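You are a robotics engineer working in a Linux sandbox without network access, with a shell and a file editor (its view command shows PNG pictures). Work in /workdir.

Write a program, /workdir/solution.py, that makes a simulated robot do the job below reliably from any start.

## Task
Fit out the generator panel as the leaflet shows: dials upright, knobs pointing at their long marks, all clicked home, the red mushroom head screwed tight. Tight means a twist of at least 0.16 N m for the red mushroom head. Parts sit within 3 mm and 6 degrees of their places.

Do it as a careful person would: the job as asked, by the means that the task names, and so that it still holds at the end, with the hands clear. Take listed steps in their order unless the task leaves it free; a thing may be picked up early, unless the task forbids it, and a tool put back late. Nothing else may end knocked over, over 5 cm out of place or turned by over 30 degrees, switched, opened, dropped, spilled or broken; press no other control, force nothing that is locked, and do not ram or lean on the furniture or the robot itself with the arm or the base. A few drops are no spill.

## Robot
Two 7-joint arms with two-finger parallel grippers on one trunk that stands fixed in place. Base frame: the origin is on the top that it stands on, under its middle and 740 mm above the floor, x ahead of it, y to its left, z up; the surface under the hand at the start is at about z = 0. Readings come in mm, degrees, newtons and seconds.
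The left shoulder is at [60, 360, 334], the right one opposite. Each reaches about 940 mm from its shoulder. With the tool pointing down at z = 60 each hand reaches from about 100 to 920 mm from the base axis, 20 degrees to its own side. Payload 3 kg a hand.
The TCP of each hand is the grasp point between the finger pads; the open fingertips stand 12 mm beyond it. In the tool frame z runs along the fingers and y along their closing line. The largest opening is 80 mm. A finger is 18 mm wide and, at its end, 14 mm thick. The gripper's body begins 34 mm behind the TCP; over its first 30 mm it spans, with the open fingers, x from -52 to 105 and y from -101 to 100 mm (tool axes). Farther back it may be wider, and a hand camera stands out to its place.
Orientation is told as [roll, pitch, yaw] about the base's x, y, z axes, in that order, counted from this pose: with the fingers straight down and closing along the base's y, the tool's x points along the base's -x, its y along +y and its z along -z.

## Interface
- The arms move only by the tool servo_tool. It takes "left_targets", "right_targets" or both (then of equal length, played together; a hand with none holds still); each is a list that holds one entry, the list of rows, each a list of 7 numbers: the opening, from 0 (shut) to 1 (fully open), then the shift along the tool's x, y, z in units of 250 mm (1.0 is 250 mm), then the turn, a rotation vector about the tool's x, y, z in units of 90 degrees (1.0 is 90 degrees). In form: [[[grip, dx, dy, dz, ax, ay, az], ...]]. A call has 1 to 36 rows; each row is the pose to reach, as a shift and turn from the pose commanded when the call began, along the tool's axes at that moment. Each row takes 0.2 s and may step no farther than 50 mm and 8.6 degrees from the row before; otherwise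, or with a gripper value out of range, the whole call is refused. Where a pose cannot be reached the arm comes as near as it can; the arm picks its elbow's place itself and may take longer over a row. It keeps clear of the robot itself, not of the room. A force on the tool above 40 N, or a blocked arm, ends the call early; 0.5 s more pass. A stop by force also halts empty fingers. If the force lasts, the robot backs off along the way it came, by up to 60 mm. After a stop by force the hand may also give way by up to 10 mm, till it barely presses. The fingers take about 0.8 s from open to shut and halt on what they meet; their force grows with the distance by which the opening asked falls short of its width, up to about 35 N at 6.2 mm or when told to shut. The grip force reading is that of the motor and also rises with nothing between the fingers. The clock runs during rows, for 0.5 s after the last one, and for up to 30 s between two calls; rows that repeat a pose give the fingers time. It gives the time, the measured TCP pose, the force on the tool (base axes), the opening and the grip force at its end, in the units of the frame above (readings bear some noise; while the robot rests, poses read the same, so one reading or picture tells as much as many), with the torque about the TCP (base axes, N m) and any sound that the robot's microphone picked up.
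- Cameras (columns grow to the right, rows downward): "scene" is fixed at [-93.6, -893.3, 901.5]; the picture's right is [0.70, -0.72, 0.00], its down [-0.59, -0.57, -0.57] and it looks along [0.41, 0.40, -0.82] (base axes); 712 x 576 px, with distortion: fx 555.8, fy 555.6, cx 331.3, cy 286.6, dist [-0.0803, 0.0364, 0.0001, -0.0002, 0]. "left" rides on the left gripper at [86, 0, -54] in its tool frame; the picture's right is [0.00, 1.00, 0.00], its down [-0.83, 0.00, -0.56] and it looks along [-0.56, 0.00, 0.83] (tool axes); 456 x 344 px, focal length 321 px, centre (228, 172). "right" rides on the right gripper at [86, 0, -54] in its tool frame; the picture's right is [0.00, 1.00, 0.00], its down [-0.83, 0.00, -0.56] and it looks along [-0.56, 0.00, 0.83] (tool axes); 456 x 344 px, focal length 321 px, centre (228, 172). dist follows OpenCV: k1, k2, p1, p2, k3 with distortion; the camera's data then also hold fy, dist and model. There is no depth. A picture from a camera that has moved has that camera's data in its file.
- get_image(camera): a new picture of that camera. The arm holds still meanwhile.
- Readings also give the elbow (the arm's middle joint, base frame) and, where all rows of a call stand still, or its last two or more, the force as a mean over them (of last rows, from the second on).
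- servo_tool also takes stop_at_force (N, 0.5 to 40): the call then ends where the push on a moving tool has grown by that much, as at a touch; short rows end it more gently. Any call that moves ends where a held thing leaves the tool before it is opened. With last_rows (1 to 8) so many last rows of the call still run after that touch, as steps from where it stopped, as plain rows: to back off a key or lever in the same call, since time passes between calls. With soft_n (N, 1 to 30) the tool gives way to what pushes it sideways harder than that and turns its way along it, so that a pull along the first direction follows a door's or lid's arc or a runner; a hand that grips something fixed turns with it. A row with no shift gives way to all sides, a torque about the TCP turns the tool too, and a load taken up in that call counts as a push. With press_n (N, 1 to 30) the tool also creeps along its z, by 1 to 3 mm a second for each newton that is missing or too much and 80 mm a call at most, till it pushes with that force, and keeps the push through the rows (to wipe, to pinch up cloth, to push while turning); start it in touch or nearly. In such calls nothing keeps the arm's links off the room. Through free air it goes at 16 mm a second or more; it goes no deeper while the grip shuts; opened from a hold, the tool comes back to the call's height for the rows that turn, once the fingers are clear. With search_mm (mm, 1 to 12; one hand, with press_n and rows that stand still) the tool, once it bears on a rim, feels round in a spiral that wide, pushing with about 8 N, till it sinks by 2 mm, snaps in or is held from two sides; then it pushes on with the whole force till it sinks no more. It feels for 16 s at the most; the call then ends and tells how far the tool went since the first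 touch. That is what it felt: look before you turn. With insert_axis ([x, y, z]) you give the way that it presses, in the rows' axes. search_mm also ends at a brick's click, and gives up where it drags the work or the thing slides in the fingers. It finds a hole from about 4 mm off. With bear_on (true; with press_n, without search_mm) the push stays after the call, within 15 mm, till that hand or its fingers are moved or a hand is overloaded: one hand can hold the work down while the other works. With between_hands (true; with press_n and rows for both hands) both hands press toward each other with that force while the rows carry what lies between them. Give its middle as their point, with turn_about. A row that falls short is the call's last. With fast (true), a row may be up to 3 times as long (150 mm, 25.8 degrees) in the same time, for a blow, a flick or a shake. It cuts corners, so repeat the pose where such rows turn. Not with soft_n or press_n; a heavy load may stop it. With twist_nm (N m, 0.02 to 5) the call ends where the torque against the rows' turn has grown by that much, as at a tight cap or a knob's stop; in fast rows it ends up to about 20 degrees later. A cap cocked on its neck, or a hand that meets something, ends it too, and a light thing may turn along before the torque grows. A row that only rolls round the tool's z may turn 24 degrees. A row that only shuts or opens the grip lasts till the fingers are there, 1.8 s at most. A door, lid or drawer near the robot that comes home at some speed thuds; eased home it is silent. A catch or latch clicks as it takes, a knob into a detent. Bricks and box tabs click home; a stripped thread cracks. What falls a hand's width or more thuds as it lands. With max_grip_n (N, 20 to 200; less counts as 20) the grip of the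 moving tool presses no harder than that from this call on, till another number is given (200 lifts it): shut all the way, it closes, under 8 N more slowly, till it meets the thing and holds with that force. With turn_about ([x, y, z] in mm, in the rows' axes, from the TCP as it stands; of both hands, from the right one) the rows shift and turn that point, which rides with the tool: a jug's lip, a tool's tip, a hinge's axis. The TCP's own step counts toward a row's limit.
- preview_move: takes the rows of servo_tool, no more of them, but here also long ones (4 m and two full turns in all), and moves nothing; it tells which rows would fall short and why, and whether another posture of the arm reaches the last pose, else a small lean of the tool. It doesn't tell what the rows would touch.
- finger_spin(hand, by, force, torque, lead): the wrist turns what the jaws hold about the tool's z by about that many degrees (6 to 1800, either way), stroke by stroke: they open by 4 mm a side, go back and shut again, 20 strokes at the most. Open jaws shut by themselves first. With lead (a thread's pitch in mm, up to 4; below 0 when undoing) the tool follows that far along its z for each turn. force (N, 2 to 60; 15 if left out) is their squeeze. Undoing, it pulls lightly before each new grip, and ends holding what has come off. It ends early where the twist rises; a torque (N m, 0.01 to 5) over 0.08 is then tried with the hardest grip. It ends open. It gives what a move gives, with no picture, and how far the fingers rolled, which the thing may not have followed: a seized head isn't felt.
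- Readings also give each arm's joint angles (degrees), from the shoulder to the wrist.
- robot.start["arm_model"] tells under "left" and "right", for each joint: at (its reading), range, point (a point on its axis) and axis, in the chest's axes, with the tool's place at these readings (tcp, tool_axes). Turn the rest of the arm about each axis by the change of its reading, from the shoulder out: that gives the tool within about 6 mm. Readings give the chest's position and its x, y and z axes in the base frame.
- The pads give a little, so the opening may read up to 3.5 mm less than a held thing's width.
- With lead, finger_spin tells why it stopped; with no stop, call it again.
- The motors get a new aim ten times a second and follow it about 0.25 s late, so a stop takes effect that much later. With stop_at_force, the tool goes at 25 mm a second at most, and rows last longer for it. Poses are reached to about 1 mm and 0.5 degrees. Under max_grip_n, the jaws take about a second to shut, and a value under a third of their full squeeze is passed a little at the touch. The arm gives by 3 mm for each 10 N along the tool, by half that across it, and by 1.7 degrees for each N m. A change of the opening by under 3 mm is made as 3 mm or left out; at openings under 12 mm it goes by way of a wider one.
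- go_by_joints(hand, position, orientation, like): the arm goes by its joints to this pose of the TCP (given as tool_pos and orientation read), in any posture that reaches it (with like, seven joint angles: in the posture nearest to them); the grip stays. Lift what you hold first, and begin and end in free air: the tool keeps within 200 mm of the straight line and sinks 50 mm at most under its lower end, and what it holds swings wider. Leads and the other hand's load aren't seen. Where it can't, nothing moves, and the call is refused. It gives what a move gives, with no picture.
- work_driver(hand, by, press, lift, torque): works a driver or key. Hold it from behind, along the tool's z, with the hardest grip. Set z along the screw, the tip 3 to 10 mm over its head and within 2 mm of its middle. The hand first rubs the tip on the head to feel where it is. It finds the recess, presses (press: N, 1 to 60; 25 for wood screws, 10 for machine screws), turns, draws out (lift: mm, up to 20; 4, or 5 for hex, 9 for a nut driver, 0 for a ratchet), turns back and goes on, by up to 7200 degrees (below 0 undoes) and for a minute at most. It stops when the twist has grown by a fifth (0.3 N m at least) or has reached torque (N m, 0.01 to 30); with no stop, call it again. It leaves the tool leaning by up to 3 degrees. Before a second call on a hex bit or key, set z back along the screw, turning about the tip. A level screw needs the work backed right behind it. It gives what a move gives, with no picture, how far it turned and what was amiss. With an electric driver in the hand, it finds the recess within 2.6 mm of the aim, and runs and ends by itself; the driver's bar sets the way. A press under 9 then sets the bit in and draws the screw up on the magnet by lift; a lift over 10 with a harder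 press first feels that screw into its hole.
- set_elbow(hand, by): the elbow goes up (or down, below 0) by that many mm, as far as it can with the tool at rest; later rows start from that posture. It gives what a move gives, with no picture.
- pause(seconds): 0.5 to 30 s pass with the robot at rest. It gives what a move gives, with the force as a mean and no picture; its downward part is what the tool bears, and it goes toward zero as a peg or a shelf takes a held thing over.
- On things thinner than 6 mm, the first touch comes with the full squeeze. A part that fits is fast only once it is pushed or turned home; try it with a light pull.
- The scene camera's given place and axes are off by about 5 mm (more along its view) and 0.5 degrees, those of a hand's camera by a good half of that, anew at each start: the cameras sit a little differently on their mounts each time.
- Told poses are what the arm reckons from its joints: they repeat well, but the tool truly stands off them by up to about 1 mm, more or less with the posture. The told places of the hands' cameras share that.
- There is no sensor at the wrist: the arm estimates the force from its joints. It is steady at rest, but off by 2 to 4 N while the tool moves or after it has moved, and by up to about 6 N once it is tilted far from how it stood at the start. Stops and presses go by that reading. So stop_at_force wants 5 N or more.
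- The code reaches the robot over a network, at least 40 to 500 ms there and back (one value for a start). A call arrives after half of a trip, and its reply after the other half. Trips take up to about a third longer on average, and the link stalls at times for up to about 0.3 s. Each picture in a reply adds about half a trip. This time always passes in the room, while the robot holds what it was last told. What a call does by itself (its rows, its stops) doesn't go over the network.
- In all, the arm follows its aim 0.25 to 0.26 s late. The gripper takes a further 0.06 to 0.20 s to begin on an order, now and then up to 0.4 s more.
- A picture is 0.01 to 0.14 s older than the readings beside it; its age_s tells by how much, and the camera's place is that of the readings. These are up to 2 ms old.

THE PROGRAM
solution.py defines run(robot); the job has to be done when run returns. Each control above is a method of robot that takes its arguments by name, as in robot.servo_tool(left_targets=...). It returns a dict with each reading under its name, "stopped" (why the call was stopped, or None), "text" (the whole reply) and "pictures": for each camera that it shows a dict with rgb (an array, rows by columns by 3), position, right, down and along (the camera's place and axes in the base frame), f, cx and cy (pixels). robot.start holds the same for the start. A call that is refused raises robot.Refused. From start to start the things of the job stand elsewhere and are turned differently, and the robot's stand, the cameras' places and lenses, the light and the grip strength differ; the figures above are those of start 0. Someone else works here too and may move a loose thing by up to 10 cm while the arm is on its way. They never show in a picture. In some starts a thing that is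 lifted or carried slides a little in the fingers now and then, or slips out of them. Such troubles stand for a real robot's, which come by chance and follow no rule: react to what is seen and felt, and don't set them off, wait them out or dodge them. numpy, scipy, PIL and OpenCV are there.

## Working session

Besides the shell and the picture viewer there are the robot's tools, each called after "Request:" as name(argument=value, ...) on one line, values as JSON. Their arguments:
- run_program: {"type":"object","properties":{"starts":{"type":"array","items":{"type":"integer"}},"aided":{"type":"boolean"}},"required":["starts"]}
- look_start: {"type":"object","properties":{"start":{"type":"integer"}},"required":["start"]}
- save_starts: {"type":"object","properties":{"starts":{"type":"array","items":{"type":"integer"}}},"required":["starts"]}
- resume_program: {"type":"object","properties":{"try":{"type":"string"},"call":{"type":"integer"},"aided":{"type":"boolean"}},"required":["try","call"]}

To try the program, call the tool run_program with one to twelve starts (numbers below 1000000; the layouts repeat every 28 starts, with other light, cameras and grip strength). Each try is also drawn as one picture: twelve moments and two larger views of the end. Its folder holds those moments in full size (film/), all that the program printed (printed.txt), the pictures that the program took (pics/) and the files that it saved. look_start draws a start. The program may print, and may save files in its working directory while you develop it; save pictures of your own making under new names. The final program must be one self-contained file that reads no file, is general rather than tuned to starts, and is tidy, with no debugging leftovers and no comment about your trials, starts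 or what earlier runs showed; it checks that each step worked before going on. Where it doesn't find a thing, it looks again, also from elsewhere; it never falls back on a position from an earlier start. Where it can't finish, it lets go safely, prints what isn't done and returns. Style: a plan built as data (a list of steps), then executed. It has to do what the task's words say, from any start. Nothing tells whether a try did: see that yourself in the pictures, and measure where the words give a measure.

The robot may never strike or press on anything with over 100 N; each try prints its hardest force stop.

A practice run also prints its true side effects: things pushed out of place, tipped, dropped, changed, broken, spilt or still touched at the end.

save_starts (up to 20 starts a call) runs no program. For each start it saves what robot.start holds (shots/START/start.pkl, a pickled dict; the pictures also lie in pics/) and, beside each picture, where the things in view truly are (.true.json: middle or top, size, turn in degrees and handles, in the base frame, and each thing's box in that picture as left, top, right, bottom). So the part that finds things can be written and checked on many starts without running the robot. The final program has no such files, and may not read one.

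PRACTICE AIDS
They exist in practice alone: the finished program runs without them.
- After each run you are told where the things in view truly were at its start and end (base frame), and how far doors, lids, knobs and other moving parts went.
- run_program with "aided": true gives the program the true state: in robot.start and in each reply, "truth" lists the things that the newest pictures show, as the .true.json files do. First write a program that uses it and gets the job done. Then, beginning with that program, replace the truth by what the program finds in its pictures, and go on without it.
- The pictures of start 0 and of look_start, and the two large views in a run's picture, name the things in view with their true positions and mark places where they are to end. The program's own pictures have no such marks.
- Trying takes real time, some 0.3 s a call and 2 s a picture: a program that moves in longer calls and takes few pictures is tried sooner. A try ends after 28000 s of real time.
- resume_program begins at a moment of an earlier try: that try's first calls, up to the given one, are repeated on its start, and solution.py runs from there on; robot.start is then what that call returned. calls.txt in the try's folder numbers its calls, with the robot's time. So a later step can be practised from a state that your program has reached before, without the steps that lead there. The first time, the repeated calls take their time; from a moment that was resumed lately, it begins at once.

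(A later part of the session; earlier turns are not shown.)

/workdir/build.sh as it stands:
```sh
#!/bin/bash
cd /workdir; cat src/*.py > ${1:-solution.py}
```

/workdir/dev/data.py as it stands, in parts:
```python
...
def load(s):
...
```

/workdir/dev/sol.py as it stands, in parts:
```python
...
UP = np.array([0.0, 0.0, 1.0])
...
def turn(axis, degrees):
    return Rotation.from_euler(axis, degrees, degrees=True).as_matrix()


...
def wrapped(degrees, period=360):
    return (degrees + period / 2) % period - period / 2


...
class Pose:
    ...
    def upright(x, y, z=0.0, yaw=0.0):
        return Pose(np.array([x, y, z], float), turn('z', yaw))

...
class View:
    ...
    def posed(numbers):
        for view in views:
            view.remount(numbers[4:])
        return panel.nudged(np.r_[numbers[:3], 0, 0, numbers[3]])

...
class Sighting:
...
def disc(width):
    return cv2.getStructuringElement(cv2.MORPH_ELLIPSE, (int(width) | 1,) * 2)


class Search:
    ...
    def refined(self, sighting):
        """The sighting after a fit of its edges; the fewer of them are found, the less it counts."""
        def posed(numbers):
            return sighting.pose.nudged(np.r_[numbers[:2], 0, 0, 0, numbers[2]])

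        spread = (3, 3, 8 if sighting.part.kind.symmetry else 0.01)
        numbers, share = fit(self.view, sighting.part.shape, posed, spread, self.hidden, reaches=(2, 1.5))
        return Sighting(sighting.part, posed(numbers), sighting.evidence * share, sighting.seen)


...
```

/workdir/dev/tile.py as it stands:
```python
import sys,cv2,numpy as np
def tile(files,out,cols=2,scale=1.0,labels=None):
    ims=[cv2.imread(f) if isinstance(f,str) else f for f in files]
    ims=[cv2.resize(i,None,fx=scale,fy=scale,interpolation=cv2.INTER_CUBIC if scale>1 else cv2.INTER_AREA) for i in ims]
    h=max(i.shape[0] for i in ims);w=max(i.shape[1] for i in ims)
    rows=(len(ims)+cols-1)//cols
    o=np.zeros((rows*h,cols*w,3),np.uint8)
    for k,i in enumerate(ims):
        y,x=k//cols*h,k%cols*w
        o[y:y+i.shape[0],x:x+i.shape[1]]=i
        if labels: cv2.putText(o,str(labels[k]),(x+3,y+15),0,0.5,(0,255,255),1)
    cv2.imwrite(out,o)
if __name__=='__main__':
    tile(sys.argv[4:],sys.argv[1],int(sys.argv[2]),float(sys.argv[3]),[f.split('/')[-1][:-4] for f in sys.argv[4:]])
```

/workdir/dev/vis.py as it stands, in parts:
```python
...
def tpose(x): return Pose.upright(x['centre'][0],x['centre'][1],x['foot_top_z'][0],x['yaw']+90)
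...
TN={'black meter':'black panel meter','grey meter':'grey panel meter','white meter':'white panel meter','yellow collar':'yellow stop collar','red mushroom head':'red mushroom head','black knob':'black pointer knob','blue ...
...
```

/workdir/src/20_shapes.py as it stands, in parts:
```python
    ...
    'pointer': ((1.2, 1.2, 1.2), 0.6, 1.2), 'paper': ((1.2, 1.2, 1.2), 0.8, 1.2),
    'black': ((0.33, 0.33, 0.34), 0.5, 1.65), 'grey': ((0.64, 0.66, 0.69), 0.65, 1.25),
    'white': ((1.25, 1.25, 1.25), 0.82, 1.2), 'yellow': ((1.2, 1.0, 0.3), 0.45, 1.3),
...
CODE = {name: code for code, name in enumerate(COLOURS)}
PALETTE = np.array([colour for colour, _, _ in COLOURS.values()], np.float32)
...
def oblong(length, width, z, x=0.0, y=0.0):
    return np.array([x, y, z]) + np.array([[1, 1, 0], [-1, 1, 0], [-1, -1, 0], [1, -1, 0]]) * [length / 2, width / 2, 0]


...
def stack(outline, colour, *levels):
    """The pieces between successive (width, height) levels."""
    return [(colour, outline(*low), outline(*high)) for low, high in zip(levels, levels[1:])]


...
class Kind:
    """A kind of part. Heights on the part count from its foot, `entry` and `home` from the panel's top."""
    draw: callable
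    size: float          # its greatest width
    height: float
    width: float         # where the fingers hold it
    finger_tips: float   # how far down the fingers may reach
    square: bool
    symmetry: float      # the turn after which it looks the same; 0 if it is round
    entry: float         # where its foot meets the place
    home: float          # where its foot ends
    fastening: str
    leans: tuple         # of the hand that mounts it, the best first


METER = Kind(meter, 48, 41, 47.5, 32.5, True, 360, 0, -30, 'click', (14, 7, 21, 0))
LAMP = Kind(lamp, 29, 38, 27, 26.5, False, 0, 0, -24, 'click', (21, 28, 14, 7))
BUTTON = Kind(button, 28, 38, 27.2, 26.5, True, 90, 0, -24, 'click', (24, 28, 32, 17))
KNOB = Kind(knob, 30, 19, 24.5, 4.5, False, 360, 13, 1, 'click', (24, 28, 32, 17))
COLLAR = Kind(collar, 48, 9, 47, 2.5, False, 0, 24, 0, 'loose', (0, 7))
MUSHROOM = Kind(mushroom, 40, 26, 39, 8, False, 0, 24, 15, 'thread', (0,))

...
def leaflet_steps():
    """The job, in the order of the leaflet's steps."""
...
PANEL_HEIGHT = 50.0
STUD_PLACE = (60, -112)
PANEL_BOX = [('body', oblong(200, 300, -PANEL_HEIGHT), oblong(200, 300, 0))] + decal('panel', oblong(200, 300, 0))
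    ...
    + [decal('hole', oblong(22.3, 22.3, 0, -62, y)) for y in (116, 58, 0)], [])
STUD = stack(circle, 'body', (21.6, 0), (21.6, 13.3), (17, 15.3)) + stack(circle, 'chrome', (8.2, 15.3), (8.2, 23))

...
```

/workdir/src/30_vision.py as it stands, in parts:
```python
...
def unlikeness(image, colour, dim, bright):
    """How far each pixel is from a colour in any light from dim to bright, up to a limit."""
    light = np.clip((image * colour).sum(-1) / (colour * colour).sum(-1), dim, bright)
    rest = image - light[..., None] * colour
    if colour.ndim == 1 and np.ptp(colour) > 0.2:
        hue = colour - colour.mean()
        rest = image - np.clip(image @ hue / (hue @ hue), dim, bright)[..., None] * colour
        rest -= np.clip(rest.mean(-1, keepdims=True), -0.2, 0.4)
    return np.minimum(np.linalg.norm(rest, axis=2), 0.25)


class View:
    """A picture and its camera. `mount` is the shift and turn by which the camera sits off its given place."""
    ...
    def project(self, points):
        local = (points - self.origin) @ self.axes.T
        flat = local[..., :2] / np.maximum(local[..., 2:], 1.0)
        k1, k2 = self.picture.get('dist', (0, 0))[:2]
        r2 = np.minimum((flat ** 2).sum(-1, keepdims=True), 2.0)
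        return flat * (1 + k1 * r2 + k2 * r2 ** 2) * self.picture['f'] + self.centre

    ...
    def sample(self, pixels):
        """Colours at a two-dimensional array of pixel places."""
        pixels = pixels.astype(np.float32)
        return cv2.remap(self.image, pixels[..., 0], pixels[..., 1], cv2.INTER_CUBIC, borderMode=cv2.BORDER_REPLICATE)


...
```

```bash
cd /workdir; python3 - <<'E'
s=open('src/35_find.py').read()
s=s.replace('''        return Sighting(sighting.part, posed(numbers), sighting.evidence * share, sighting.seen)
''','''        if sighting.part.kind is METER:
            share *= self.rim_likeness(sighting.part, posed(numbers))
        return Sighting(sighting.part, posed(numbers), sighting.evidence * share, sighting.seen)

    def rim_likeness(self, part, pose):
        """Meters differ by the shade of their rims, which is judged against their dials."""
        rim, dial = (np.median(self.view.sample(self.view.project(pose(points))[None])[..., 1]) for points in (
            np.vstack([oblong(44, width, 40.5) for width in (10, 30)] + [oblong(width, 44, 40.5) for width in (10, 30)]),
            np.vstack([oblong(length, width, 41, x=5) for length in (4, 24) for width in (12, 32)])))
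        shade = PALETTE[CODE[part.colour], 1] / PALETTE[CODE['dial'], 1]
        return np.exp(-((rim / max(dial, 0.1) - shade) / 0.2) ** 2)
''')
open('src/35_find.py','w').write(s)
s=open('src/20_shapes.py').read()
s=s.replace("'grey': ((0.64, 0.66, 0.69), 0.65, 1.25)","'grey': ((0.7, 0.72, 0.75), 0.6, 1.2)")
s=s.replace("    leans: tuple         # of the hand that mounts it, the best first","    leans: tuple         # of the hand that mounts it: the least, the best, the most")
s=s.replace("'click', (14, 7, 21, 0))","'click', (0, 14, 30))").replace("'click', (21, 28, 14, 7))","'click', (0, 21, 40))").replace("'click', (24, 28, 32, 17))","'click', (0, 25, 40))").replace("'loose', (0, 7))","'loose', (-10, 0, 20))").replace("'thread', (0,))","'thread', (0, 0, 0))")
s=s.replace("STUD = stack(","PANEL_LUGS = [('chrome', oblong(26, 24, -PANEL_HEIGHT, 0, y), oblong(26, 24, 8 - PANEL_HEIGHT, 0, y)) for y in (-161, 161)]\nSHAFT = stack(circle, 'chrome', (6, 0), (6, 13))\nSTUD = stack(")
open('src/20_shapes.py','w').write(s)
s=open('src/30_vision.py').read()
s=s.replace("        rest -= np.clip(rest.mean(-1, keepdims=True), -0.2, 0.4)\n","        rest = 1.4 * (rest - np.clip(rest.mean(-1, keepdims=True), -0.2, 0.4))\n")
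open('src/30_vision.py','w').write(s)
E
cat > src/40_reach.py <<'E'


# ---------------------------------------------------------------- the robot's shape and reach

TOOL_DOWN = np.diag([-1.0, 1.0, -1.0])
FULL_OPENING = 80.0
HOVER = 160.0            # the height at which the hands travel


def tool_pose(position, yaw, lean):
    """With no yaw the camera is on the robot's side of the hand; a lean then points the fingers at the robot."""
    return Pose(np.array(position, float), turn('z', yaw) @ turn('y', lean) @ TOOL_DOWN)


def block(x, y, z):
    return [('body', *(oblong(x[1] - x[0], y[1] - y[0], level, np.mean(x), np.mean(y)) for level in z))]


def fingers(opening):
    """The fingers' shape, in the tool's axes."""
    return sum((block((-half, half), sorted([side * opening / 2, side * (opening / 2 + thick)]), z)
                for side in (-1, 1) for half, thick, z in ((9, 14, (-6, 12)), (10, 20, (-14, -6)), (11, 27, (-34, -14)))),
               [])


HAND = (block((-22, 22), (-102, 102), (-50, -34)) + block((-30, 30), (-102, 102), (-100, -50))
        + block((-52, -20), (-18, 18), (-86, -43)) + block((74, 112), (-15, 15), (-84, -45))
        + block((20, 74), (-15, 15), (-100, -70)) + block((-42, 42), (-42, 42), (-170, -100)))


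def skin(shape, gap=6.0):
    """Points all over the sides and the ends of a shape's pieces."""
    points = []
    for _, low, high in shape:
        corners = np.vstack([low, high])
        ticks = [np.linspace(a, b, int(np.ceil((b - a) / gap)) + 1) for a, b in zip(corners.min(0), corners.max(0))]
        grid = np.stack(np.meshgrid(*ticks), -1).reshape(-1, 3)
        points.append(grid[(np.isclose(grid, corners.min(0)) | np.isclose(grid, corners.max(0))).any(1)])
    return np.vstack(points)


HAND_SKIN = skin(HAND)


class Chain:
    """An arm's kinematics, for many postures at once."""

    def __init__(self, start, side):
        model = start['arm_model'][side]
        chest = Pose(np.array(start['chest position'], float), np.array(start['chest axes'], float).T)
        self.at, (self.low, self.high) = np.array(model['at']), np.array(model['range']).T
        self.points, axes = chest(model['point']), model['axis'] @ chest.R.T
        self.axes = axes / np.linalg.norm(axes, axis=1, keepdims=True)
        self.tool = Pose(chest(model['tcp']), Rotation.from_matrix(chest.R @ np.transpose(model['tool_axes'])).as_matrix())
        self.base = self.points[0] * [1, 1, 0]
        self.way = np.sign(self.axes[0, 2])

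    def forward(self, joints):
        """The tool's positions and axes, and a point and the axis of every joint."""
        R, shift, points, axes = np.tile(np.eye(3), (len(joints), 1, 1)), 0, [], []
        for point, axis, change in zip(self.points, self.axes, (joints - self.at).T):
            points.append(R @ point + shift)
            axes.append(R @ axis)
            R = R @ Rotation.from_rotvec(change[:, None] * axis, degrees=True).as_matrix()
            shift = points[-1] - R @ point
        return R @ self.tool.p + shift, R @ self.tool.R, np.stack(points, 1), np.stack(axes, 1)

    def bearing(self, positions):
        return np.degrees(np.arctan2(*(positions - self.base)[..., 1::-1].T))

    def inverse(self, positions, R, joints=None, swivel=0.0):
        """Joints that reach these poses with the third joint at `swivel`, and how many degrees are left to a limit."""
        if joints is None:
            bearing, yaw = self.bearing(positions), np.degrees(np.arctan2(-R[:, 0, 1], R[:, 1, 1]))
            joints = np.tile([0.0, 0, swivel, 140, 0, 50, 0], (len(R), 1))
            joints[:, 0], joints[:, 6] = self.way * bearing - swivel, self.way * (bearing - yaw)
        joints, free = joints.copy(), [0, 1, 3, 4, 5, 6]
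        for _ in range(25):
            tool, axes_now, points, axes = self.forward(joints)
            miss = np.c_[positions - tool, 200 * Rotation.from_matrix(R @ axes_now.transpose(0, 2, 1)).as_rotvec()]
            J = np.concatenate([np.cross(axes, tool[:, None] - points), 200 * axes], 2)[:, free]
            step = np.degrees(np.linalg.solve(J @ J.transpose(0, 2, 1) + 25 * np.eye(6), J @ miss[..., None])[..., 0])
            joints[:, free] += step * np.minimum(1, 25 / (abs(step).max(1, keepdims=True) + 1e-9))
        middle = (self.low + self.high) / 2
        joints = wrapped(joints - middle) + middle
        room = np.minimum(joints - self.low, self.high - joints).min(1)
        return joints, np.where(np.linalg.norm(miss, axis=1) < 0.5, room, -1)


# ---------------------------------------------------------------- what stands in the way

class Ground:
    """How high things stand over each cell of the table."""
    CELL = 2.0
    CORNER = np.array([-400.0, -1100.0])
    CELLS = (650, 1000)
    MARGINS = ((9, 0.0), (6, 1.0), (3, 4.0))     # a gap in mm, and the cost of having no wider one

    def __init__(self, things, clutter):
        self.height = clutter * np.float32(30)
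        for shape, pose in things:
            for _, low, high in shape:
                corners = pose(np.vstack([low, high]))
                hull = cv2.convexHull(self.cells(corners)[:, ::-1].astype(np.int32))
                left, top, width, length = cv2.boundingRect(hull)
                window = self.height[top:top + length, left:left + width]
                piece = cv2.fillConvexPoly(np.zeros_like(window), hull - (left, top), float(corners[:, 2].max()))
                np.maximum(window, piece, out=window)
        self.grown = {}

    @classmethod
    def cells(cls, points):
        return np.clip(np.round((points[..., :2] - cls.CORNER) / cls.CELL).astype(int), 0, np.subtract(cls.CELLS, 1))

    @classmethod
    def middles(cls):
        return np.dstack([np.indices(cls.CELLS).transpose(1, 2, 0) * cls.CELL + cls.CORNER, np.zeros(cls.CELLS)])

    def gap(self, points, margin):
        """How far points are above whatever stands within `margin` of them."""
        if margin not in self.grown:
            self.grown[margin] = cv2.dilate(self.height, disc(2 * margin / self.CELL + 1))
        cells = self.cells(points)
        return points[..., 2] - self.grown[margin][cells[..., 0], cells[..., 1]]

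    def hand_cost(self, positions, R, opening):
        """What it costs that the hand, posed so, comes close to things; infinite where it comes too close."""
        body, tips = (positions[:, None] + points @ R.transpose(0, 2, 1)
                      for points in (HAND_SKIN, skin(fingers(opening), 4.0)))
        cost = np.full(len(R), np.inf)
        for margin, price in self.MARGINS[::-1]:
            clear = (self.gap(body, margin).min(1) > margin * 0.8) & (self.gap(tips, margin).min(1) > 1)
            cost[clear] = price
        return cost

    def arm_clear(self, chain, joints):
        """Whether the forearm and the wrist keep off things."""
        points = chain.forward(joints)[2]
        links = [points[:, 3] + share * (points[:, 4] - points[:, 3]) for share in (0.6, 0.7, 0.8, 0.9, 1)]
        return self.gap(np.stack(links + [points[:, 6] * 0.5 + points[:, 4] * 0.5], 1), 58).min(1) > 58


# ---------------------------------------------------------------- choosing grasps

YAW_STEP = 7.5
YAWS = np.arange(0, 360, YAW_STEP)
LEANS = np.arange(-25.0, 50.1, 5)


def grasp(kind, yaw, lean):
    """The tool's pose in the axes of a part that it holds from above."""
    lowest = 12 * np.cos(np.radians(lean)) + 9 * abs(np.sin(np.radians(lean)))
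    return tool_pose([0, 0, kind.finger_tips + lowest], yaw, lean)


def reach_costs(chain, ground, poses, opening, swivel=0.0):
    """What each pose costs an arm that comes straight down to it, and the arm's joints above it."""
    positions, R = np.array([pose.p for pose in poses]), np.array([pose.R for pose in poses])
    cost, above = ground.hand_cost(positions, R, opening), np.zeros((len(R), 7))
    clear = np.isfinite(cost)
    if clear.any():
        positions, R = positions[clear], R[clear]
        low, low_room = chain.inverse(positions, R, swivel=swivel)
        high, high_room = chain.inverse(positions * [1, 1, 0] + HOVER * UP, R, low)
        room = np.minimum(low_room, high_room)
        strain = (np.maximum(abs(low[:, 4]), abs(high[:, 4])) / 40) ** 2 + 4 / np.maximum(room, 0.5)
        cost[clear] += np.where((room > 1) & ground.arm_clear(chain, low), strain, np.inf)
        above[clear] = high
    return cost, above


def grasp_costs(chain, ground, kind, pose, yaws=None):
    """The costs of all grasps of a part that stands at this pose, by yaw and lean."""
    usable = np.flatnonzero(YAWS % 90 == 0) if kind.square and yaws is None else np.arange(len(YAWS))
    poses = [pose * grasp(kind, YAWS[k], lean) for k in usable for lean in LEANS]
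    cost = np.full((len(YAWS), len(LEANS)), np.inf)
    cost[usable] = reach_costs(chain, ground, poses, kind.width + 9)[0].reshape(len(usable), -1)
    return cost
E
cat > dev/p1.py <<'E'
from vis import *
from data import load
import sys,time
C1=pickle.load(open('cal1.pkl','rb'))
def layout(s):
    pics,T=load(s);st=pickle.load(open(f'../shots/{s}/start.pkl','rb'))
    P=Pose.upright(330,round((C1[s][0][1]+50)/100)*100-50,50)
    L=Pose.upright(*T['leaflet']['centre'][:2],0,T['leaflet']['yaw']+90)*Pose.upright(-96.5,0)
    parts=leaflet_steps()
    for p in parts: p.pose=tpose(T[TN[p.name]])
    CH={k:Chain(st,k) for k in('left','right')}
    fixed=[(PANEL_BOX+PANEL_LUGS,P),(sum((block((x,200),(-212,212),(0,min(266,(x+4)*1.732))) for x in range(0,156,4)),[]),L),(block((-100,100),(-122,122),(0,28)),Pose.upright(333,P.p[1]+475)),(stack(circle,'body',(120,0),(120,900)),Pose.upright(0,0))]
    for c in CH.values(): fixed.append((stack(circle,'body',(200,0),(200,146))+stack(circle,'body',(130,0),(130,420)),Pose(c.base,np.eye(3))))
    return P,parts,CH,fixed
def goal(P,p): return P*Pose.upright(*p.place,p.kind.home)
def ground(P,parts,fixed,me):
    th=fixed+[(p.shape,p.pose) for p in parts if p is not me]
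    if me.place!=STUD_PLACE: th.append((STUD,P*Pose.upright(*STUD_PLACE)))
    return Ground(th,np.zeros(Ground.CELLS,bool))
def pooled(c,kind):
    n=1 if kind.symmetry==0 else int(kind.symmetry/YAW_STEP)
    return np.tile(c.reshape(-1,n,len(LEANS)).min(0),(len(YAWS)//n,1))
if __name__=='__main__':
  for s in map(int,sys.argv[1:]):
    P,parts,CH,fixed=layout(s);t=time.time();msg=[]
    for p in parts:
        g=ground(P,parts,fixed,p);k=p.kind
        pick=grasp_costs(CH['right'],g,k,p.pose);place=grasp_costs(CH['right'],g,k,goal(P,p))
        lc=np.where((LEANS>=k.leans[0])&(LEANS<=k.leans[2]),((LEANS-k.leans[1])/12)**2,np.inf)
        tot=pick+pooled(place,k)+lc
        f=lambda c:'%.1f(y%.0f l%.0f)'%(c.min(),wrapped(YAWS[c.argmin()//len(LEANS)]+p.pose.yaw),LEANS[c.argmin()%len(LEANS)]) if np.isfinite(c.min()) else '-'
        if tot.min()>7:
            left=grasp_costs(CH['left'],g,k,p.pose)
            msg.append('   %s (%.0f,%.0f) y%.0f direct %s place %.1f R %s L %s'%(p.name,*p.pose.p[:2],p.pose.yaw,f(tot),(place+lc).min(),f(pick),f(left)))
        p.pose=goal(P,p)
    print(s,'%.0fs'%(time.time()-t));print('\n'.join(msg))
E
./build.sh dev/sol.py; cd dev; export OMP_NUM_THREADS=1; (python3 p1.py $(seq 0 13) > /tmp/a.txt &  python3 p1.py $(seq 14 27) > /tmp/b.txt; wait); cat /tmp/a.txt /tmp/b.txt
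```

```text
0 12s
   black knob (298,-246) y14 direct 7.3(y66 l40) place 0.4 R 0.7(y66 l45) L 0.1(y-76 l-5)
   blue knob (183,-294) y4 direct - place 0.3 R - L -
1 12s
   yellow lamp (176,-455) y14 direct - place 0.4 R - L -
   black button (178,-509) y37 direct 7.3(y-53 l30) place 1.0 R 6.3(y-53 l30) L -
   blue knob (116,-229) y25 direct - place 0.6 R 8.4(y115 l50) L -
2 12s
   black meter (163,-199) y23 direct - place 0.3 R 0.6(y23 l50) L 0.1(y-157 l0)
   black knob (322,-247) y17 direct 7.4(y70 l40) place 0.4 R 0.6(y62 l40) L 0.1(y-96 l0)
   blue knob (159,-266) y-26 direct - place 0.3 R - L -
3 12s
   black knob (185,-216) y12 direct - place 0.9 R 3.6(y117 l50) L 0.1(y4 l0)
4 12s
   black button (178,-452) y8 direct - place 1.0 R - L -
   black knob (200,-208) y-27 direct - place 0.9 R - L 1.2(y176 l5)
5 12s
   yellow lamp (201,-490) y21 direct - place 0.4 R - L -
   black knob (168,-232) y32 direct - place 0.9 R 6.3(y107 l50) L -
6 12s
   black button (143,-488) y-8 direct - place 1.0 R 1.4(y-98 l50) L -
   black knob (167,-239) y-27 direct - place 0.9 R - L -
7 12s
   blue knob (170,-253) y-36 direct - place 0.2 R 1.6(y62 l50) L 0.6(y-104 l-15)
8 11s
   black knob (184,-264) y-25 direct - place 0.4 R 1.8(y72 l45) L 1.3(y-175 l-10)
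9 12s
   black meter (120,-93) y-20 direct - place 0.3 R 4.0(y-20 l50) L 0.7(y160 l-20)
   red lamp (165,-502) y4 direct 7.5(y-56 l35) place 1.9 R 0.9(y-94 l50) L -
   black knob (194,-246) y-12 direct - place 0.9 R - L 4.1(y-170 l5)
   blue knob (205,-135) y-29 direct - place 0.6 R 0.2(y54 l45) L 0.1(y-74 l5)
10 12s
   blue knob (207,-231) y-5 direct 7.5(y48 l35) place 0.3 R 0.4(y55 l45) L 0.1(y-110 l0)
11 12s
   black meter (117,-239) y-37 direct - place 0.3 R 5.0(y53 l50) L 11.5(y53 l50)
   black knob (320,-241) y-5 direct - place 0.4 R 0.5(y62 l45) L 0.1(y-80 l0)
   blue knob (219,-216) y-18 direct 9.4(y34 l30) place 0.2 R 0.3(y42 l45) L 0.1(y-86 l5)
12 12s
   black meter (166,-263) y4 direct - place 0.3 R 2.6(y4 l50) L 2.7(y4 l50)
   black knob (307,-225) y-34 direct - place 0.4 R 0.2(y48 l45) L 0.1(y-64 l-5)
   blue knob (177,-341) y6 direct - place 0.2 R - L -
13 13s
   black knob (296,-212) y-33 direct - place 0.4 R 0.2(y42 l40) L 0.1(y-123 l0)
   blue knob (191,-219) y-25 direct - place 0.3 R 0.3(y50 l45) L 0.1(y-92 l0)
14 12s
   black knob (191,-238) y6 direct - place 0.9 R - L 4.1(y-166 l5)
15 12s
   black meter (178,-217) y12 direct - place 0.3 R 1.2(y102 l50) L 0.1(y-168 l0)
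   black knob (301,-230) y10 direct 7.1(y62 l40) place 0.4 R 0.5(y62 l40) L 0.1(y-65 l-5)
16 12s
   black button (209,-423) y27 direct - place 0.8 R - L -
   black knob (197,-111) y-15 direct - place 0.9 R 4.4(y150 l45) L 1.4(y-180 l5)
   blue knob (190,-58) y-21 direct - place 1.0 R 0.1(y69 l45) L 0.1(y-81 l15)
17 12s
   black meter (152,-249) y-4 direct - place 0.3 R 2.4(y86 l50) L 16.3(y86 l50)
   blue knob (243,-230) y-18 direct 23.1(y102 l35) place 0.2 R 0.3(y50 l45) L 0.1(y-40 l0)
18 12s
   black knob (186,-262) y-36 direct - place 0.9 R - L -
19 11s
   black meter (180,-209) y4 direct - place 0.3 R 0.8(y94 l50) L 0.1(y-86 l0)
   black knob (290,-225) y-14 direct 10.8(y38 l40) place 0.4 R 1.4(y61 l50) L 0.1(y-59 l0)
20 12s
   black button (137,-495) y-20 direct - place 1.0 R 2.0(y-110 l50) L -
   blue knob (105,-195) y-34 direct - place 0.6 R 0.5(y78 l45) L 0.8(y-79 l-15)
21 12s
   black meter (137,-192) y8 direct - place 0.3 R 0.6(y98 l50) L 1.1(y-82 l10)
   black knob (191,-297) y20 direct - place 0.4 R - L -
   blue knob (284,-264) y-6 direct - place 0.3 R 2.6(y99 l45) L 0.2(y-74 l-20)
22 11s
   black meter (132,-200) y-28 direct - place 0.3 R 0.3(y62 l50) L 8.7(y62 l45)
   black knob (287,-223) y-13 direct 10.7(y40 l40) place 0.4 R 0.2(y47 l45) L 0.1(y-103 l0)
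   blue knob (183,-294) y-24 direct - place 0.3 R - L -
23 11s
   green button (481,-619) y26 direct - place 1.0 R 1.2(y26 l5) L -
24 12s
   black knob (296,-245) y2 direct 11.0(y54 l40) place 0.4 R 0.5(y62 l45) L 0.1(y-73 l-5)
25 12s
   blue knob (115,-215) y22 direct - place 0.6 R 1.6(y82 l50) L 0.6(y-90 l-25)
26 12s
   yellow lamp (168,-446) y-35 direct - place 0.4 R - L -
   black knob (193,-256) y1 direct - place 0.9 R - L -
27 12s
   black knob (182,-275) y-8 direct - place 0.4 R 2.5(y74 l50) L 1.6(y180 l-20)
```

```bash
cd /workdir; ls runs/006_start1 runs/007_start1; head -c 3500 runs/006_start1/printed.txt; echo; echo ------; head -c 3000 runs/007_start1/printed.txt; echo -----; head -c 2500 runs/002_start1/printed.txt
```

```text
runs/006_start1:
calls.txt
film
film.png
pics
printed.txt
solution.py

runs/007_start1:
base0.pkl
base1.pkl
base2.pkl
calls.txt
film
film.png
hand0.pkl
hand0p.pkl
hand1.pkl
hand1p.pkl
hand2.pkl
hand2p.pkl
pics
printed.txt
solution.py
go left [450 250 420] [0. 0. 0.] -> [450.6 249.6 420.2] [0.1, -0.1, 0.0] q [24.8, -28.1, -7.5, 133.5, -3.8, 74.3, 19.2] F [2.  3.  0.8] T [-0.3, 0.2, 0.04] w 80.0 stop None t 2.8 [] real 2.6
go right [ 400 -400  200] [0. 0. 0.] -> [ 399.5 -400.   200.1] [-0.1, 0.2, 0.1] q [-17.4, -23.6, 12.2, 164.7, 7.6, 38.9, -12.2] F [-0.8 -0.9 -0.5] T [0.1, 0.1, -0.1] w 80.0 stop None t 4.1 [] real 1.3
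PREV [267, -350, 70] [0. 0. 0.] 0.5 right hand would fall short: row 1 (row 1: the arm would meet the robot's body; short by 81.0 mm and 0.0 degrees; no clear posture reaches the last pose from here; it does with the tool turned by [0.0, 15.0, 0.0] degrees about the base axes) ['stopped', 'text', 'right hand would fall short', 'truth', 'pictures']
PREV [267, -350, 70] [ 0.  0. 90.] 0.7 right hand would fall short: row 1 (row 1: the arm would meet the robot's body; short by 80.0 mm and 38.0 degrees; another posture of the arm reaches the last pose) ['stopped', 'text', 'right hand would fall short', 'truth', 'pictures']
PREV [267, -350, 70] [  0.   0. 180.] 1.1 right hand would fall short: row 1 (row 1: the arm would meet the robot's body; short by 80.0 mm and 75.0 degrees; another posture of the arm reaches the last pose) ['stopped', 'text', 'right hand would fall short', 'truth', 'pictures']
PREV [324, -350, 70] [0. 0. 0.] 0.2 every row is in reach ['stopped', 'text', 'every row is in reach', 'truth', 'pictures']
PREV [116, -229, 12] [0. 0. 0.] 0.6 right hand would fall short: row 1 (row 1: the arm would meet the robot's body; short by 281.0 mm and 0.0 degrees; no clear posture reaches the last pose from here) ['stopped', 'text', 'right hand would fall short', 'truth', 'pictures']
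PREV [116, -229, 12] [   0.    0. -113.] 0.7 right hand would fall short: row 1 (row 1: the arm would meet the robot's body; short by 281.0 mm and 84.0 degrees; no clear posture reaches the last pose from here; it does with the tool turned by [-14.0, 6.0, 0.0] degrees about the base axes) ['stopped', 'text', 'right hand would fall short', 'truth', 'pictures']
PREV [116, -229, 12] [   0.    0. -160.] 1.8 right hand would fall short: row 1 (row 1: the arm would meet the robot's body; short by 281.0 mm and 118.0 degrees; no clear posture reaches the last pose from here; it does with the tool turned by [-27.0, 13.0, 0.0] degrees about the base axes) ['stopped', 'text', 'right hand would fall short', 'truth', 'pictures']
PREV [116, -229, 12] [  0.   0. -70.] 0.6 right hand would fall short: row 1 (row 1: the arm would meet the robot's body; short by 282.0 mm and 52.0 degrees; no clear posture reaches the last pose from here; it does with the tool turned by [-28.0, -10.0, 0.0] degrees about the base axes) ['stopped', 'text', 'right hand would fall short', 'truth', 'pictures']
PREV [176, -455, 30] [  0.   0. 140.] 0.7 right hand would fall short: row 1 (row 1: the arm would meet the robot's body; short by 175.0 mm and 85.0 degrees; another posture of the arm reaches the last pose) ['stopped', 'text', 'right hand would fall short', 'truth', 'pictures']
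PREV [176, -455, 30] [ 0.  0. 90.] 0.6 right hand would fall short: row 1 (row 1: the arm would meet the robot's body; short by 176.0 mm and 55.0 degrees; no clear posture reaches the last pose from here; it does with the tool turned by [0.0, 30.0, 0.0] degrees about the base axes) ['stopped', 'text', 'right hand would fall short', 'truth', 'pictures']
PREV [176, -455, 30] [  0.   0. 180.] 1.0 right hand would fall short: row 1 (row 1:
------
go right [ 380 -450  300] [0. 0. 0.] -> [ 380.3 -450.1  299.8] [0.0, 0.1, 0.1] q [-21.7, -37.5, 6.0, 158.5, 4.2, 59.0, -19.2] F [-2.   0.8 -0.8] T [-0.03, -0.18, -0.15] w 80.0 stop None t 0.8 [] real 0.9
go left [380   0 400] [  0. -20. -90.] -> [ 3.797e+02 -2.000e-01  3.998e+02] [0.2, -19.8, -90.4] q [47.0, -21.3, -2.4, 135.4, 16.5, 52.8, -54.3] F [1.7 1.5 0.2] T [0.14, 0.28, -0.11] w 80.0 stop None t 4.0 [] real 3.3
go left [ 360.  -213.6  393.8] [  0. -55. -90.] -> [ 361.6 -214.   394.5] [-0.3, -55.2, -89.6] q [62.9, 1.2, -0.7, 120.9, 75.8, 23.2, -91.1] F [-0.7  3.5  0.7] T [-0.01, 0.29, 0.23] w 80.0 stop None t 6.1 [] real 2.5
go right [ 380 -450  300] [ 0.  0. 90.] -> [ 379.8 -450.5  299.7] [0.1, 0.0, 90.0] q [-2.2, -38.4, -13.4, 158.4, -9.6, 59.6, -97.8] F [-1.3  0.4 -1.2] T [-0.01, 0.11, 0.0] w 80.0 stop None t 9.8 [] real 3.7
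go right [ 380 -450  300] [  0.   0. -90.] -> [ 380.  -449.7  300. ] [0.3, 0.0, -90.0] q [-40.5, -41.0, 24.3, 158.3, 18.1, 61.0, 59.4] F [-0.5  0.8 -1.6] T [-0.11, 0.23, 0.07] w 40.0 stop None t 15.8 [] real 5.3
go right [ 200 -750  350] [  0.   0. -60.] -> [ 198.8 -749.5  350.3] [0.0, 0.3, -60.2] q [-55.2, -24.8, -13.8, 140.6, -6.4, 64.0, -4.8] F [ 0.2  1.6 -1.5] T [-0.09, 0.3, -0.14] w 40.0 stop None t 18.3 [] real 2.1
go left [300 -50 300] [   0.    0. -130.] -> [299.2 -49.5 300.7] [0.0, -0.2, -129.6] q [56.0, -10.5, 3.5, 135.3, 1.0, 55.0, -70.7] F [ 2.4  1.  -0.5] T [0.0, 0.17, 0.03] w 80.0 stop None t 21.2 [] real 2.7
go left [ 250 -100  200] [   0.  -20. -130.] -> [ 250.7 -100.   199.8] [0.1, -19.7, -130.2] q [60.7, 1.1, 4.1, 141.0, 33.0, 33.8, -92.4] F [0.4 1.9 1.8] T [0.05, 0.09, 0.16] w 80.0 stop None t 23.1 [] real 1.8
go left [ 300 -200  200] [   0.    0. -180.] -> [ 299.6 -200.3  199.9] [0.0, -0.3, -179.9] q [66.5, 19.4, 0.3, 113.0, 0.2, 47.8, -113.2] F [ 1.8  1.  -0.9] T [-0.17, 0.33, 0.12] w 80.0 stop None t 25.9 [] real 2.7
go left [  60. -120.  200.] [   0.    -0.3 -179.9] -> [  59.9 -118.8  198.9] [0.1, 0.0, -179.9] q [0.4, 13.7, 88.8, 139.8, -20.8, 41.7, -74.8] F [2.1 1.  0.7] T [0.02, 0.15, 0.02] w 80.0 stop None t 29.8 [] real 4.1
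go left [  59.9 -118.8  198.9] [   0.    0. -135.] -> [  59.6 -119.1  198.8] [-0.2, -0.1, -135.0] q [1.1, 11.2, 88.3, 139.8, -16.8, 41.1, -32.8] F [1.1 1.3 0.9] T [-0.05, 0.16, -0.02] w 80.0 stop None t 31.7 [] real 2.2
go left [  59.6 -119.1  198.8] [  0.   0. -90.] -> [  60.1 -118.9  198.9] [0.0, -0.1, -89.9] q [0.5, 11.1, 88.8, 140.0, -17.2, 40.9, 12.5] F [ 3.6  2.6 -1.1] T [-0.2, 0.34, 0.05] w 80.0 stop None t 33.6 [] real 2.6
az 90 rel 180 z 13 PREV left [  60. -320.   13.] [  0.  -0. -90.] left hand would fall short: row 2 (row 2: the arm would meet the robot's body; short by 115.0 mm and 0.0 degrees; no clear posture reaches the last pose from here)
az 90 rel 180 z 70 PREV left [  60. -320.   70.] [  0.  -0. -90.] left hand would fall short: row 2 (row 2: the arm would meet the robot's body; short by 115.0 mm and 0.0 degrees; no clear posture reaches the last pose-----head: cannot open 'runs/002_start1/printed.txt' for reading: No such file or directory
```

```bash
cd /workdir; grep PREV runs/007_start1/printed.txt | sed 's/left hand would fall short: //; s/the arm would meet the robot.s body/BODY/; s/no clear posture reaches the last pose from here/NOPOSTURE/' | cut -c1-200; grep PREV runs/006_start1/printed.txt | sed "s/right hand would fall short: //; s/the arm would meet the robot.s body/BODY/; s/no clear posture reaches the last pose from here/NOPOSTURE/; s/\['stopped.*//" | cut -c1-220 | tail -n +9; tail -n 25 runs/007_start1/solution.py
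```

```text
az 90 rel 180 z 13 PREV left [  60. -320.   13.] [  0.  -0. -90.] row 2 (row 2: BODY; short by 115.0 mm and 0.0 degrees; NOPOSTURE)
az 90 rel 180 z 70 PREV left [  60. -320.   70.] [  0.  -0. -90.] row 2 (row 2: BODY; short by 115.0 mm and 0.0 degrees; NOPOSTURE)
az 90 rel 180 z 150 PREV left [  60. -320.  150.] [  0.  -0. -90.] row 2 (row 2: the arm would meet the other arm; short by 114.0 mm and 0.0 degrees; NOPOSTURE)
az 90 rel 90 z 13 PREV left [  60. -320.   13.] [  0.   0. 180.] row 2 (row 2: BODY; short by 164.0 mm and 0.0 degrees; NOPOSTURE)
az 90 rel 90 z 70 PREV left [  60. -320.   70.] [  0.   0. 180.] row 2 (row 2: BODY; short by 164.0 mm and 0.0 degrees; NOPOSTURE)
az 90 rel 90 z 150 PREV left [  60. -320.  150.] [  0.   0. 180.] row 2 (row 2: the arm would meet the other arm; short by 129.0 mm and 0.0 degrees; NOPOSTURE)
az 90 rel 0 z 13 PREV left [  60. -320.   13.] [-0.  0. 90.] row 2 (row 2: BODY; short by 171.0 mm and 0.0 degrees; NOPOSTURE)
az 90 rel 0 z 70 PREV left [  60. -320.   70.] [-0.  0. 90.] row 2 (row 2: BODY; short by 171.0 mm and 0.0 degrees; NOPOSTURE)
az 90 rel 0 z 150 PREV left [  60. -320.  150.] [-0.  0. 90.] row 2 (row 2: the arm would meet the other arm; short by 131.0 mm and 0.0 degrees; NOPOSTURE)
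az 60 rel 180 z 13 PREV left [  80. -325.   13.] [ 0.  0. 26.] row 1, 2 (row 1: joint 2, 7 at its end (1 is at the shoulder); short by 94.0 mm and 1.0 degrees; NOPOSTURE)
az 60 rel 180 z 70 PREV left [  80. -325.   70.] [ 0.  0. 26.] row 1, 2 (row 1: joint 2, 7 at its end (1 is at the shoulder); short by 54.0 mm and 1.0 degrees; NOPOSTURE)
az 60 rel 180 z 150 PREV left [  80. -325.  150.] [ 0.  0. 26.] row 2 (row 2: the arm would meet the other arm; short by 149.0 mm and 0.0 degrees; NOPOSTURE)
az 60 rel 90 z 13 PREV left [  80. -325.   13.] [ -0.   0. 150.] row 2 (row 2: BODY; short by 166.0 mm and 0.0 degrees; NOPOSTURE)
az 60 rel 90 z 70 PREV left [  80. -325.   70.] [ -0.   0. 150.] row 2 (row 2: BODY; short by 166.0 mm and 0.0 degrees; NOPOSTURE)
az 60 rel 90 z 150 PREV left [  80. -325.  150.] [ -0.   0. 150.] row 2 (row 2: the arm would meet the other arm; short by 149.0 mm and 0.0 degrees; NOPOSTURE)
az 60 rel 0 z 13 PREV left [  80. -325.   13.] [-0.  0. 60.] row 2 (row 2: BODY; short by 174.0 mm and 0.0 degrees; NOPOSTURE)
az 60 rel 0 z 70 PREV left [  80. -325.   70.] [-0.  0. 60.] row 2 (row 2: BODY; short by 174.0 mm and 0.0 degrees; NOPOSTURE)
az 60 rel 0 z 150 PREV left [  80. -325.  150.] [-0.  0. 60.] row 2 (row 2: the arm would meet the other arm; short by 150.0 mm and 0.0 degrees; NOPOSTURE)
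az 30 rel 180 z 13 PREV left [  95. -340.   13.] [ -0.  -0. -32.] row 2 (row 2: BODY; short by 153.0 mm and 0.0 degrees; NOPOSTURE)
az 30 rel 180 z 70 PREV left [  95. -340.   70.] [ -0.  -0. -32.] row 2 (row 2: BODY; short by 161.0 mm and 0.0 degrees; NOPOSTURE)
az 30 rel 180 z 150 PREV left [  95. -340.  150.] [ -0.  -0. -32.] row 2 (row 2: the arm would meet the other arm; short by 162.0 mm and 0.0 degrees; NOPOSTURE)
az 30 rel 90 z 13 PREV left [  95. -340.   13.] [-0. -0. 57.] row 1, 2 (row 1: the arm would meet the other arm; short by 187.0 mm and 0.0 degrees; NOPOSTURE)
az 30 rel 90 z 70 PREV left [  95. -340.   70.] [-0. -0. 57.] row 1, 2 (row 1: the arm would meet the other arm; short by 130.0 mm and 0.0 degrees; NOPOSTURE)
az 30 rel 90 z 150 PREV left [  95. -340.  150.] [-0. -0. 57.] row 1, 2 (row 1: the arm would meet the other arm; short by 50.0 mm and 0.0 degrees; NOPOSTURE)
az 30 rel 0 z 13 PREV left [  95. -340.   13.] [-0.  0. 30.] row 2 (row 2: BODY; short by 172.0 mm and 0.0 degrees; NOPOSTURE)
az 30 rel 0 z 70 PREV left [  95. -340.   70.] [-0.  0. 30.] row 2 (row 2: BODY; short by 172.0 mm and 0.0 degrees; NOPOSTURE)
az 30 rel 0 z 150 PREV left [  95. -340.  150.] [-0.  0. 30.] row 2 (row 2: the arm would meet the other arm; short by 159.0 mm and 0.0 degrees; NOPOSTURE)
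az 10 rel 180 z 13 PREV left [  99. -353.   13.] [   0.    0. -170.] row 2 (row 2: BODY; short by 116.0 mm and 0.0 degrees; NOPOSTURE)
az 10 rel 180 z 70 PREV left [  99. -353.   70.] [   0.    0. -170.] row 2 (row 2: the arm would meet the other arm; short by 144.0 mm and 0.0 degrees; NOPOSTURE)
az 10 rel 180 z 150 PREV left [  99. -353.  150.] [   0.    0. -170.] row 2 (row 2: the arm would meet the other arm; short by 180.0 mm and 0.0 degrees; NOPOSTURE)
az 10 rel 90 z 13 PREV left [  99. -353.   13.] [  0.   0. 100.] row 2 (row 2: BODY; short by 164.0 mm and 0.0 degrees; NOPOSTURE)
az 10 rel 90 z 70 PREV left [  99. -353.   70.] [  0.   0. 100.] row 2 (row 2: BODY; short by 164.0 mm and 0.0 degrees; NOPOSTURE)
az 10 rel 90 z 150 PREV left [  99. -353.  150.] [  0.   0. 100.] row 2 (row 2: the arm would meet the other arm; short by 173.0 mm and 0.0 degrees; NOPOSTURE)
az 10 rel 0 z 13 PREV left [  99. -353.   13.] [-0.  0. 10.] row 2 (row 2: BODY; short by 171.0 mm and 0.0 degrees; NOPOSTURE)
az 10 rel 0 z 70 PREV left [  99. -353.   70.] [-0.  0. 10.] row 2 (row 2: BODY; short by 171.0 mm and 0.0 degrees; NOPOSTURE)
az 10 rel 0 z 150 PREV left [  99. -353.  150.] [-0.  0. 10.] row 2 (row 2: the arm would meet the other arm; short by 170.0 mm and 0.0 degrees; NOPOSTURE)
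PREV [176, -455, 30] [  0.   0. 140.] 0.7 row 1 (row 1: BODY; short by 175.0 mm and 85.0 degrees; another posture of the arm reaches the last pose) 
PREV [176, -455, 30] [ 0.  0. 90.] 0.6 row 1 (row 1: BODY; short by 176.0 mm and 55.0 degrees; NOPOSTURE; it does with the tool turned by [0.0, 30.0, 0.0] degrees about the base axes) 
PREV [176, -455, 30] [  0.   0. 180.] 1.0 row 1 (row 1: BODY; short by 176.0 mm and 111.0 degrees; NOPOSTURE; it does with the tool turned by [-11.0, 11.0, 0.0] degrees about the base axes) 
PREV [150, -280, 12] [   0.    0. -140.] 1.0 row 1 (row 1: BODY; short by 235.0 mm and 99.0 degrees; NOPOSTURE) 
PREV [ 267 -350   60] [0. 0. 0.] 0.4 row 1 (row 1: BODY; short by 26.0 mm and 0.0 degrees; NOPOSTURE; it does with the tool turned by [-11.0, 11.0, 0.0] degrees about the base axes) 
PREV [ 267 -350   60] [  0.   0. 180.] 0.4 every row is in reach 
def run(robot):
    a=Arm(robot,'right');l=Arm(robot,'left')
    a.go([380,-450,300],rpy(0,0,0))
    # left camera looks along -y at the right hand
    p,R=view_pose([360,-450,350],330,-55,-90)
    l.go([380,0,400],rpy(0,-20,-90)); l.go(p,R,hold=2); pickle.dump((a.p,a.R),open('hand0p.pkl','wb')); l.look('hand0')
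    a.go([380,-450,300],rpy(0,0,90),hold=2); pickle.dump((a.p,a.R),open('hand1p.pkl','wb')); l.look('hand1')
    a.go([380,-450,300],rpy(0,0,-90),hold=2,grip=0.5); pickle.dump((a.p,a.R),open('hand2p.pkl','wb')); l.look('hand2')
    a.go([200,-750,350],rpy(0,0,-60))
    l.go([300,-50,300],rpy(0,0,-130),hold=2); l.look('base0')
    l.go([250,-100,200],rpy(0,-20,-130),hold=2); l.look('base1')
    l.go([300,-200,200],rpy(0,0,-180),hold=2); l.look('base2')
    robot.get_image(camera='scene')
    for az in (90,60,30,10):
        for rel in (180,90,0):
            yaw=(az+rel+180)%360-180
            if yaw>60: yaw-=360
            c,s=np.cos(np.radians(az)),np.sin(np.radians(az))
            l.go([60+240*c,-360+240*s,200],l.R)
            for k in range(2):
                y0=to_rpy(l.R)[2]; y0=y0-360 if y0>100 else y0
                l.go(l.p,rpy(0,0,(y0+yaw)/2 if k==0 else yaw))
            for z in (13,70,150):
                print('az',az,'rel',rel,'z',z,end=' ')
                prev(l,([60+240*c,-360+240*s,z],l.R),([60+40*c,-360+40*s,z],l.R))
```

```bash
cd /workdir/dev; python3 - <<'E'
import pickle,cv2
from tile import tile
ims=[]
for n in ['hand0','hand1','hand2','base0','base1','base2']:
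    x=pickle.load(open(f'../runs/007_start1/{n}.pkl','rb'));ims.append(x[0]['rgb'][...,::-1])
tile(ims,'../view/a.png',3,1.4)
E
```

```text
(no output)
```

View /workdir/view/a.png

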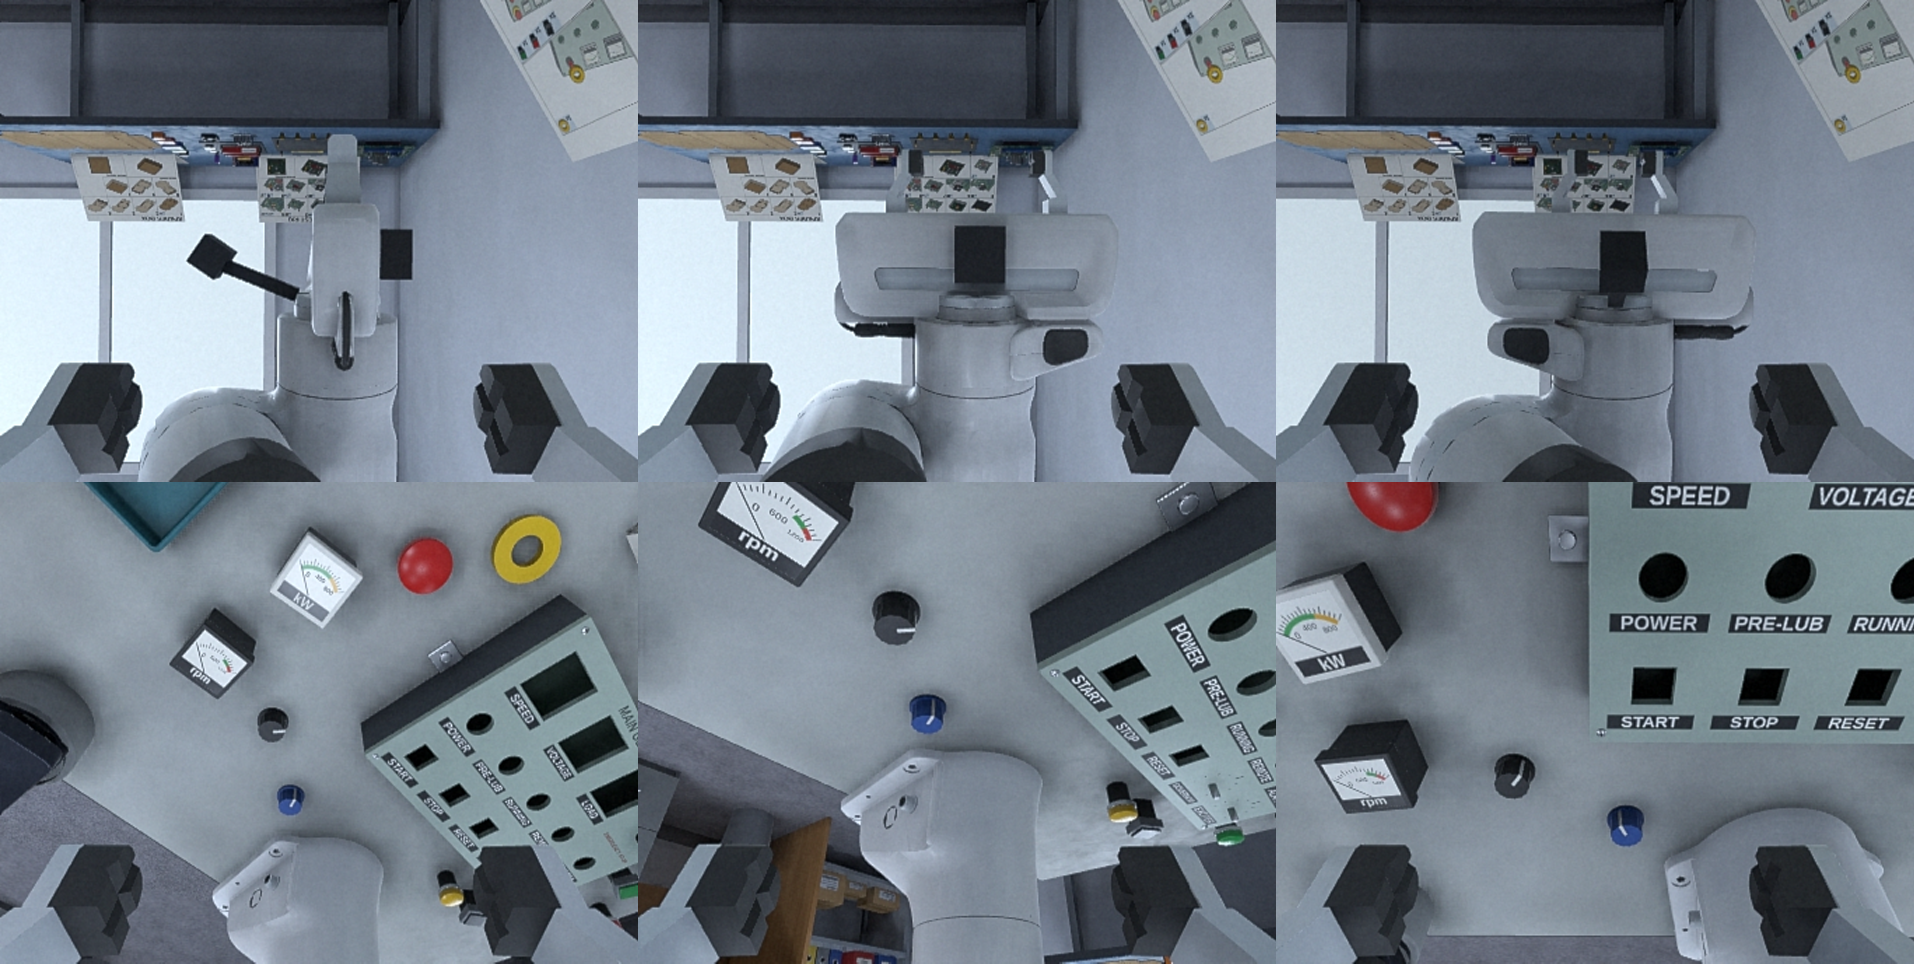

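```bash
cd /workdir/dev; cat > h1.py <<'E'
from vis import *
ims=[]
for k,w in ((0,80),(1,80),(2,40)):
    x=pickle.load(open(f'../runs/007_start1/hand{k}.pkl','rb'));T=Pose(*pickle.load(open(f'../runs/007_start1/hand{k}p.pkl','rb')))
    v=View(x[0]);K=3.2;c0=np.array([120,85])
    im=cv2.warpAffine(x[0]['rgb'][...,::-1],np.array([[K,0,-c0[0]*K],[0,K,-c0[1]*K]]),(760,660),flags=cv2.INTER_CUBIC)
    im=(255*(im/255.)**.7).astype(np.uint8)
    for _,lo,hi in HAND+fingers(w):
        a,b=[((v.project(T(o))-c0)*K).round().astype(np.int32) for o in(lo,hi)]
        cv2.polylines(im,[a,b]+[np.array([p,q]) for p,q in zip(a,b)],True,(255,0,255),1)
    ims.append(im)
tile(ims[:2],'../view/a.png',2,1)
E
python3 h1.py
```

```text
(no output)
```

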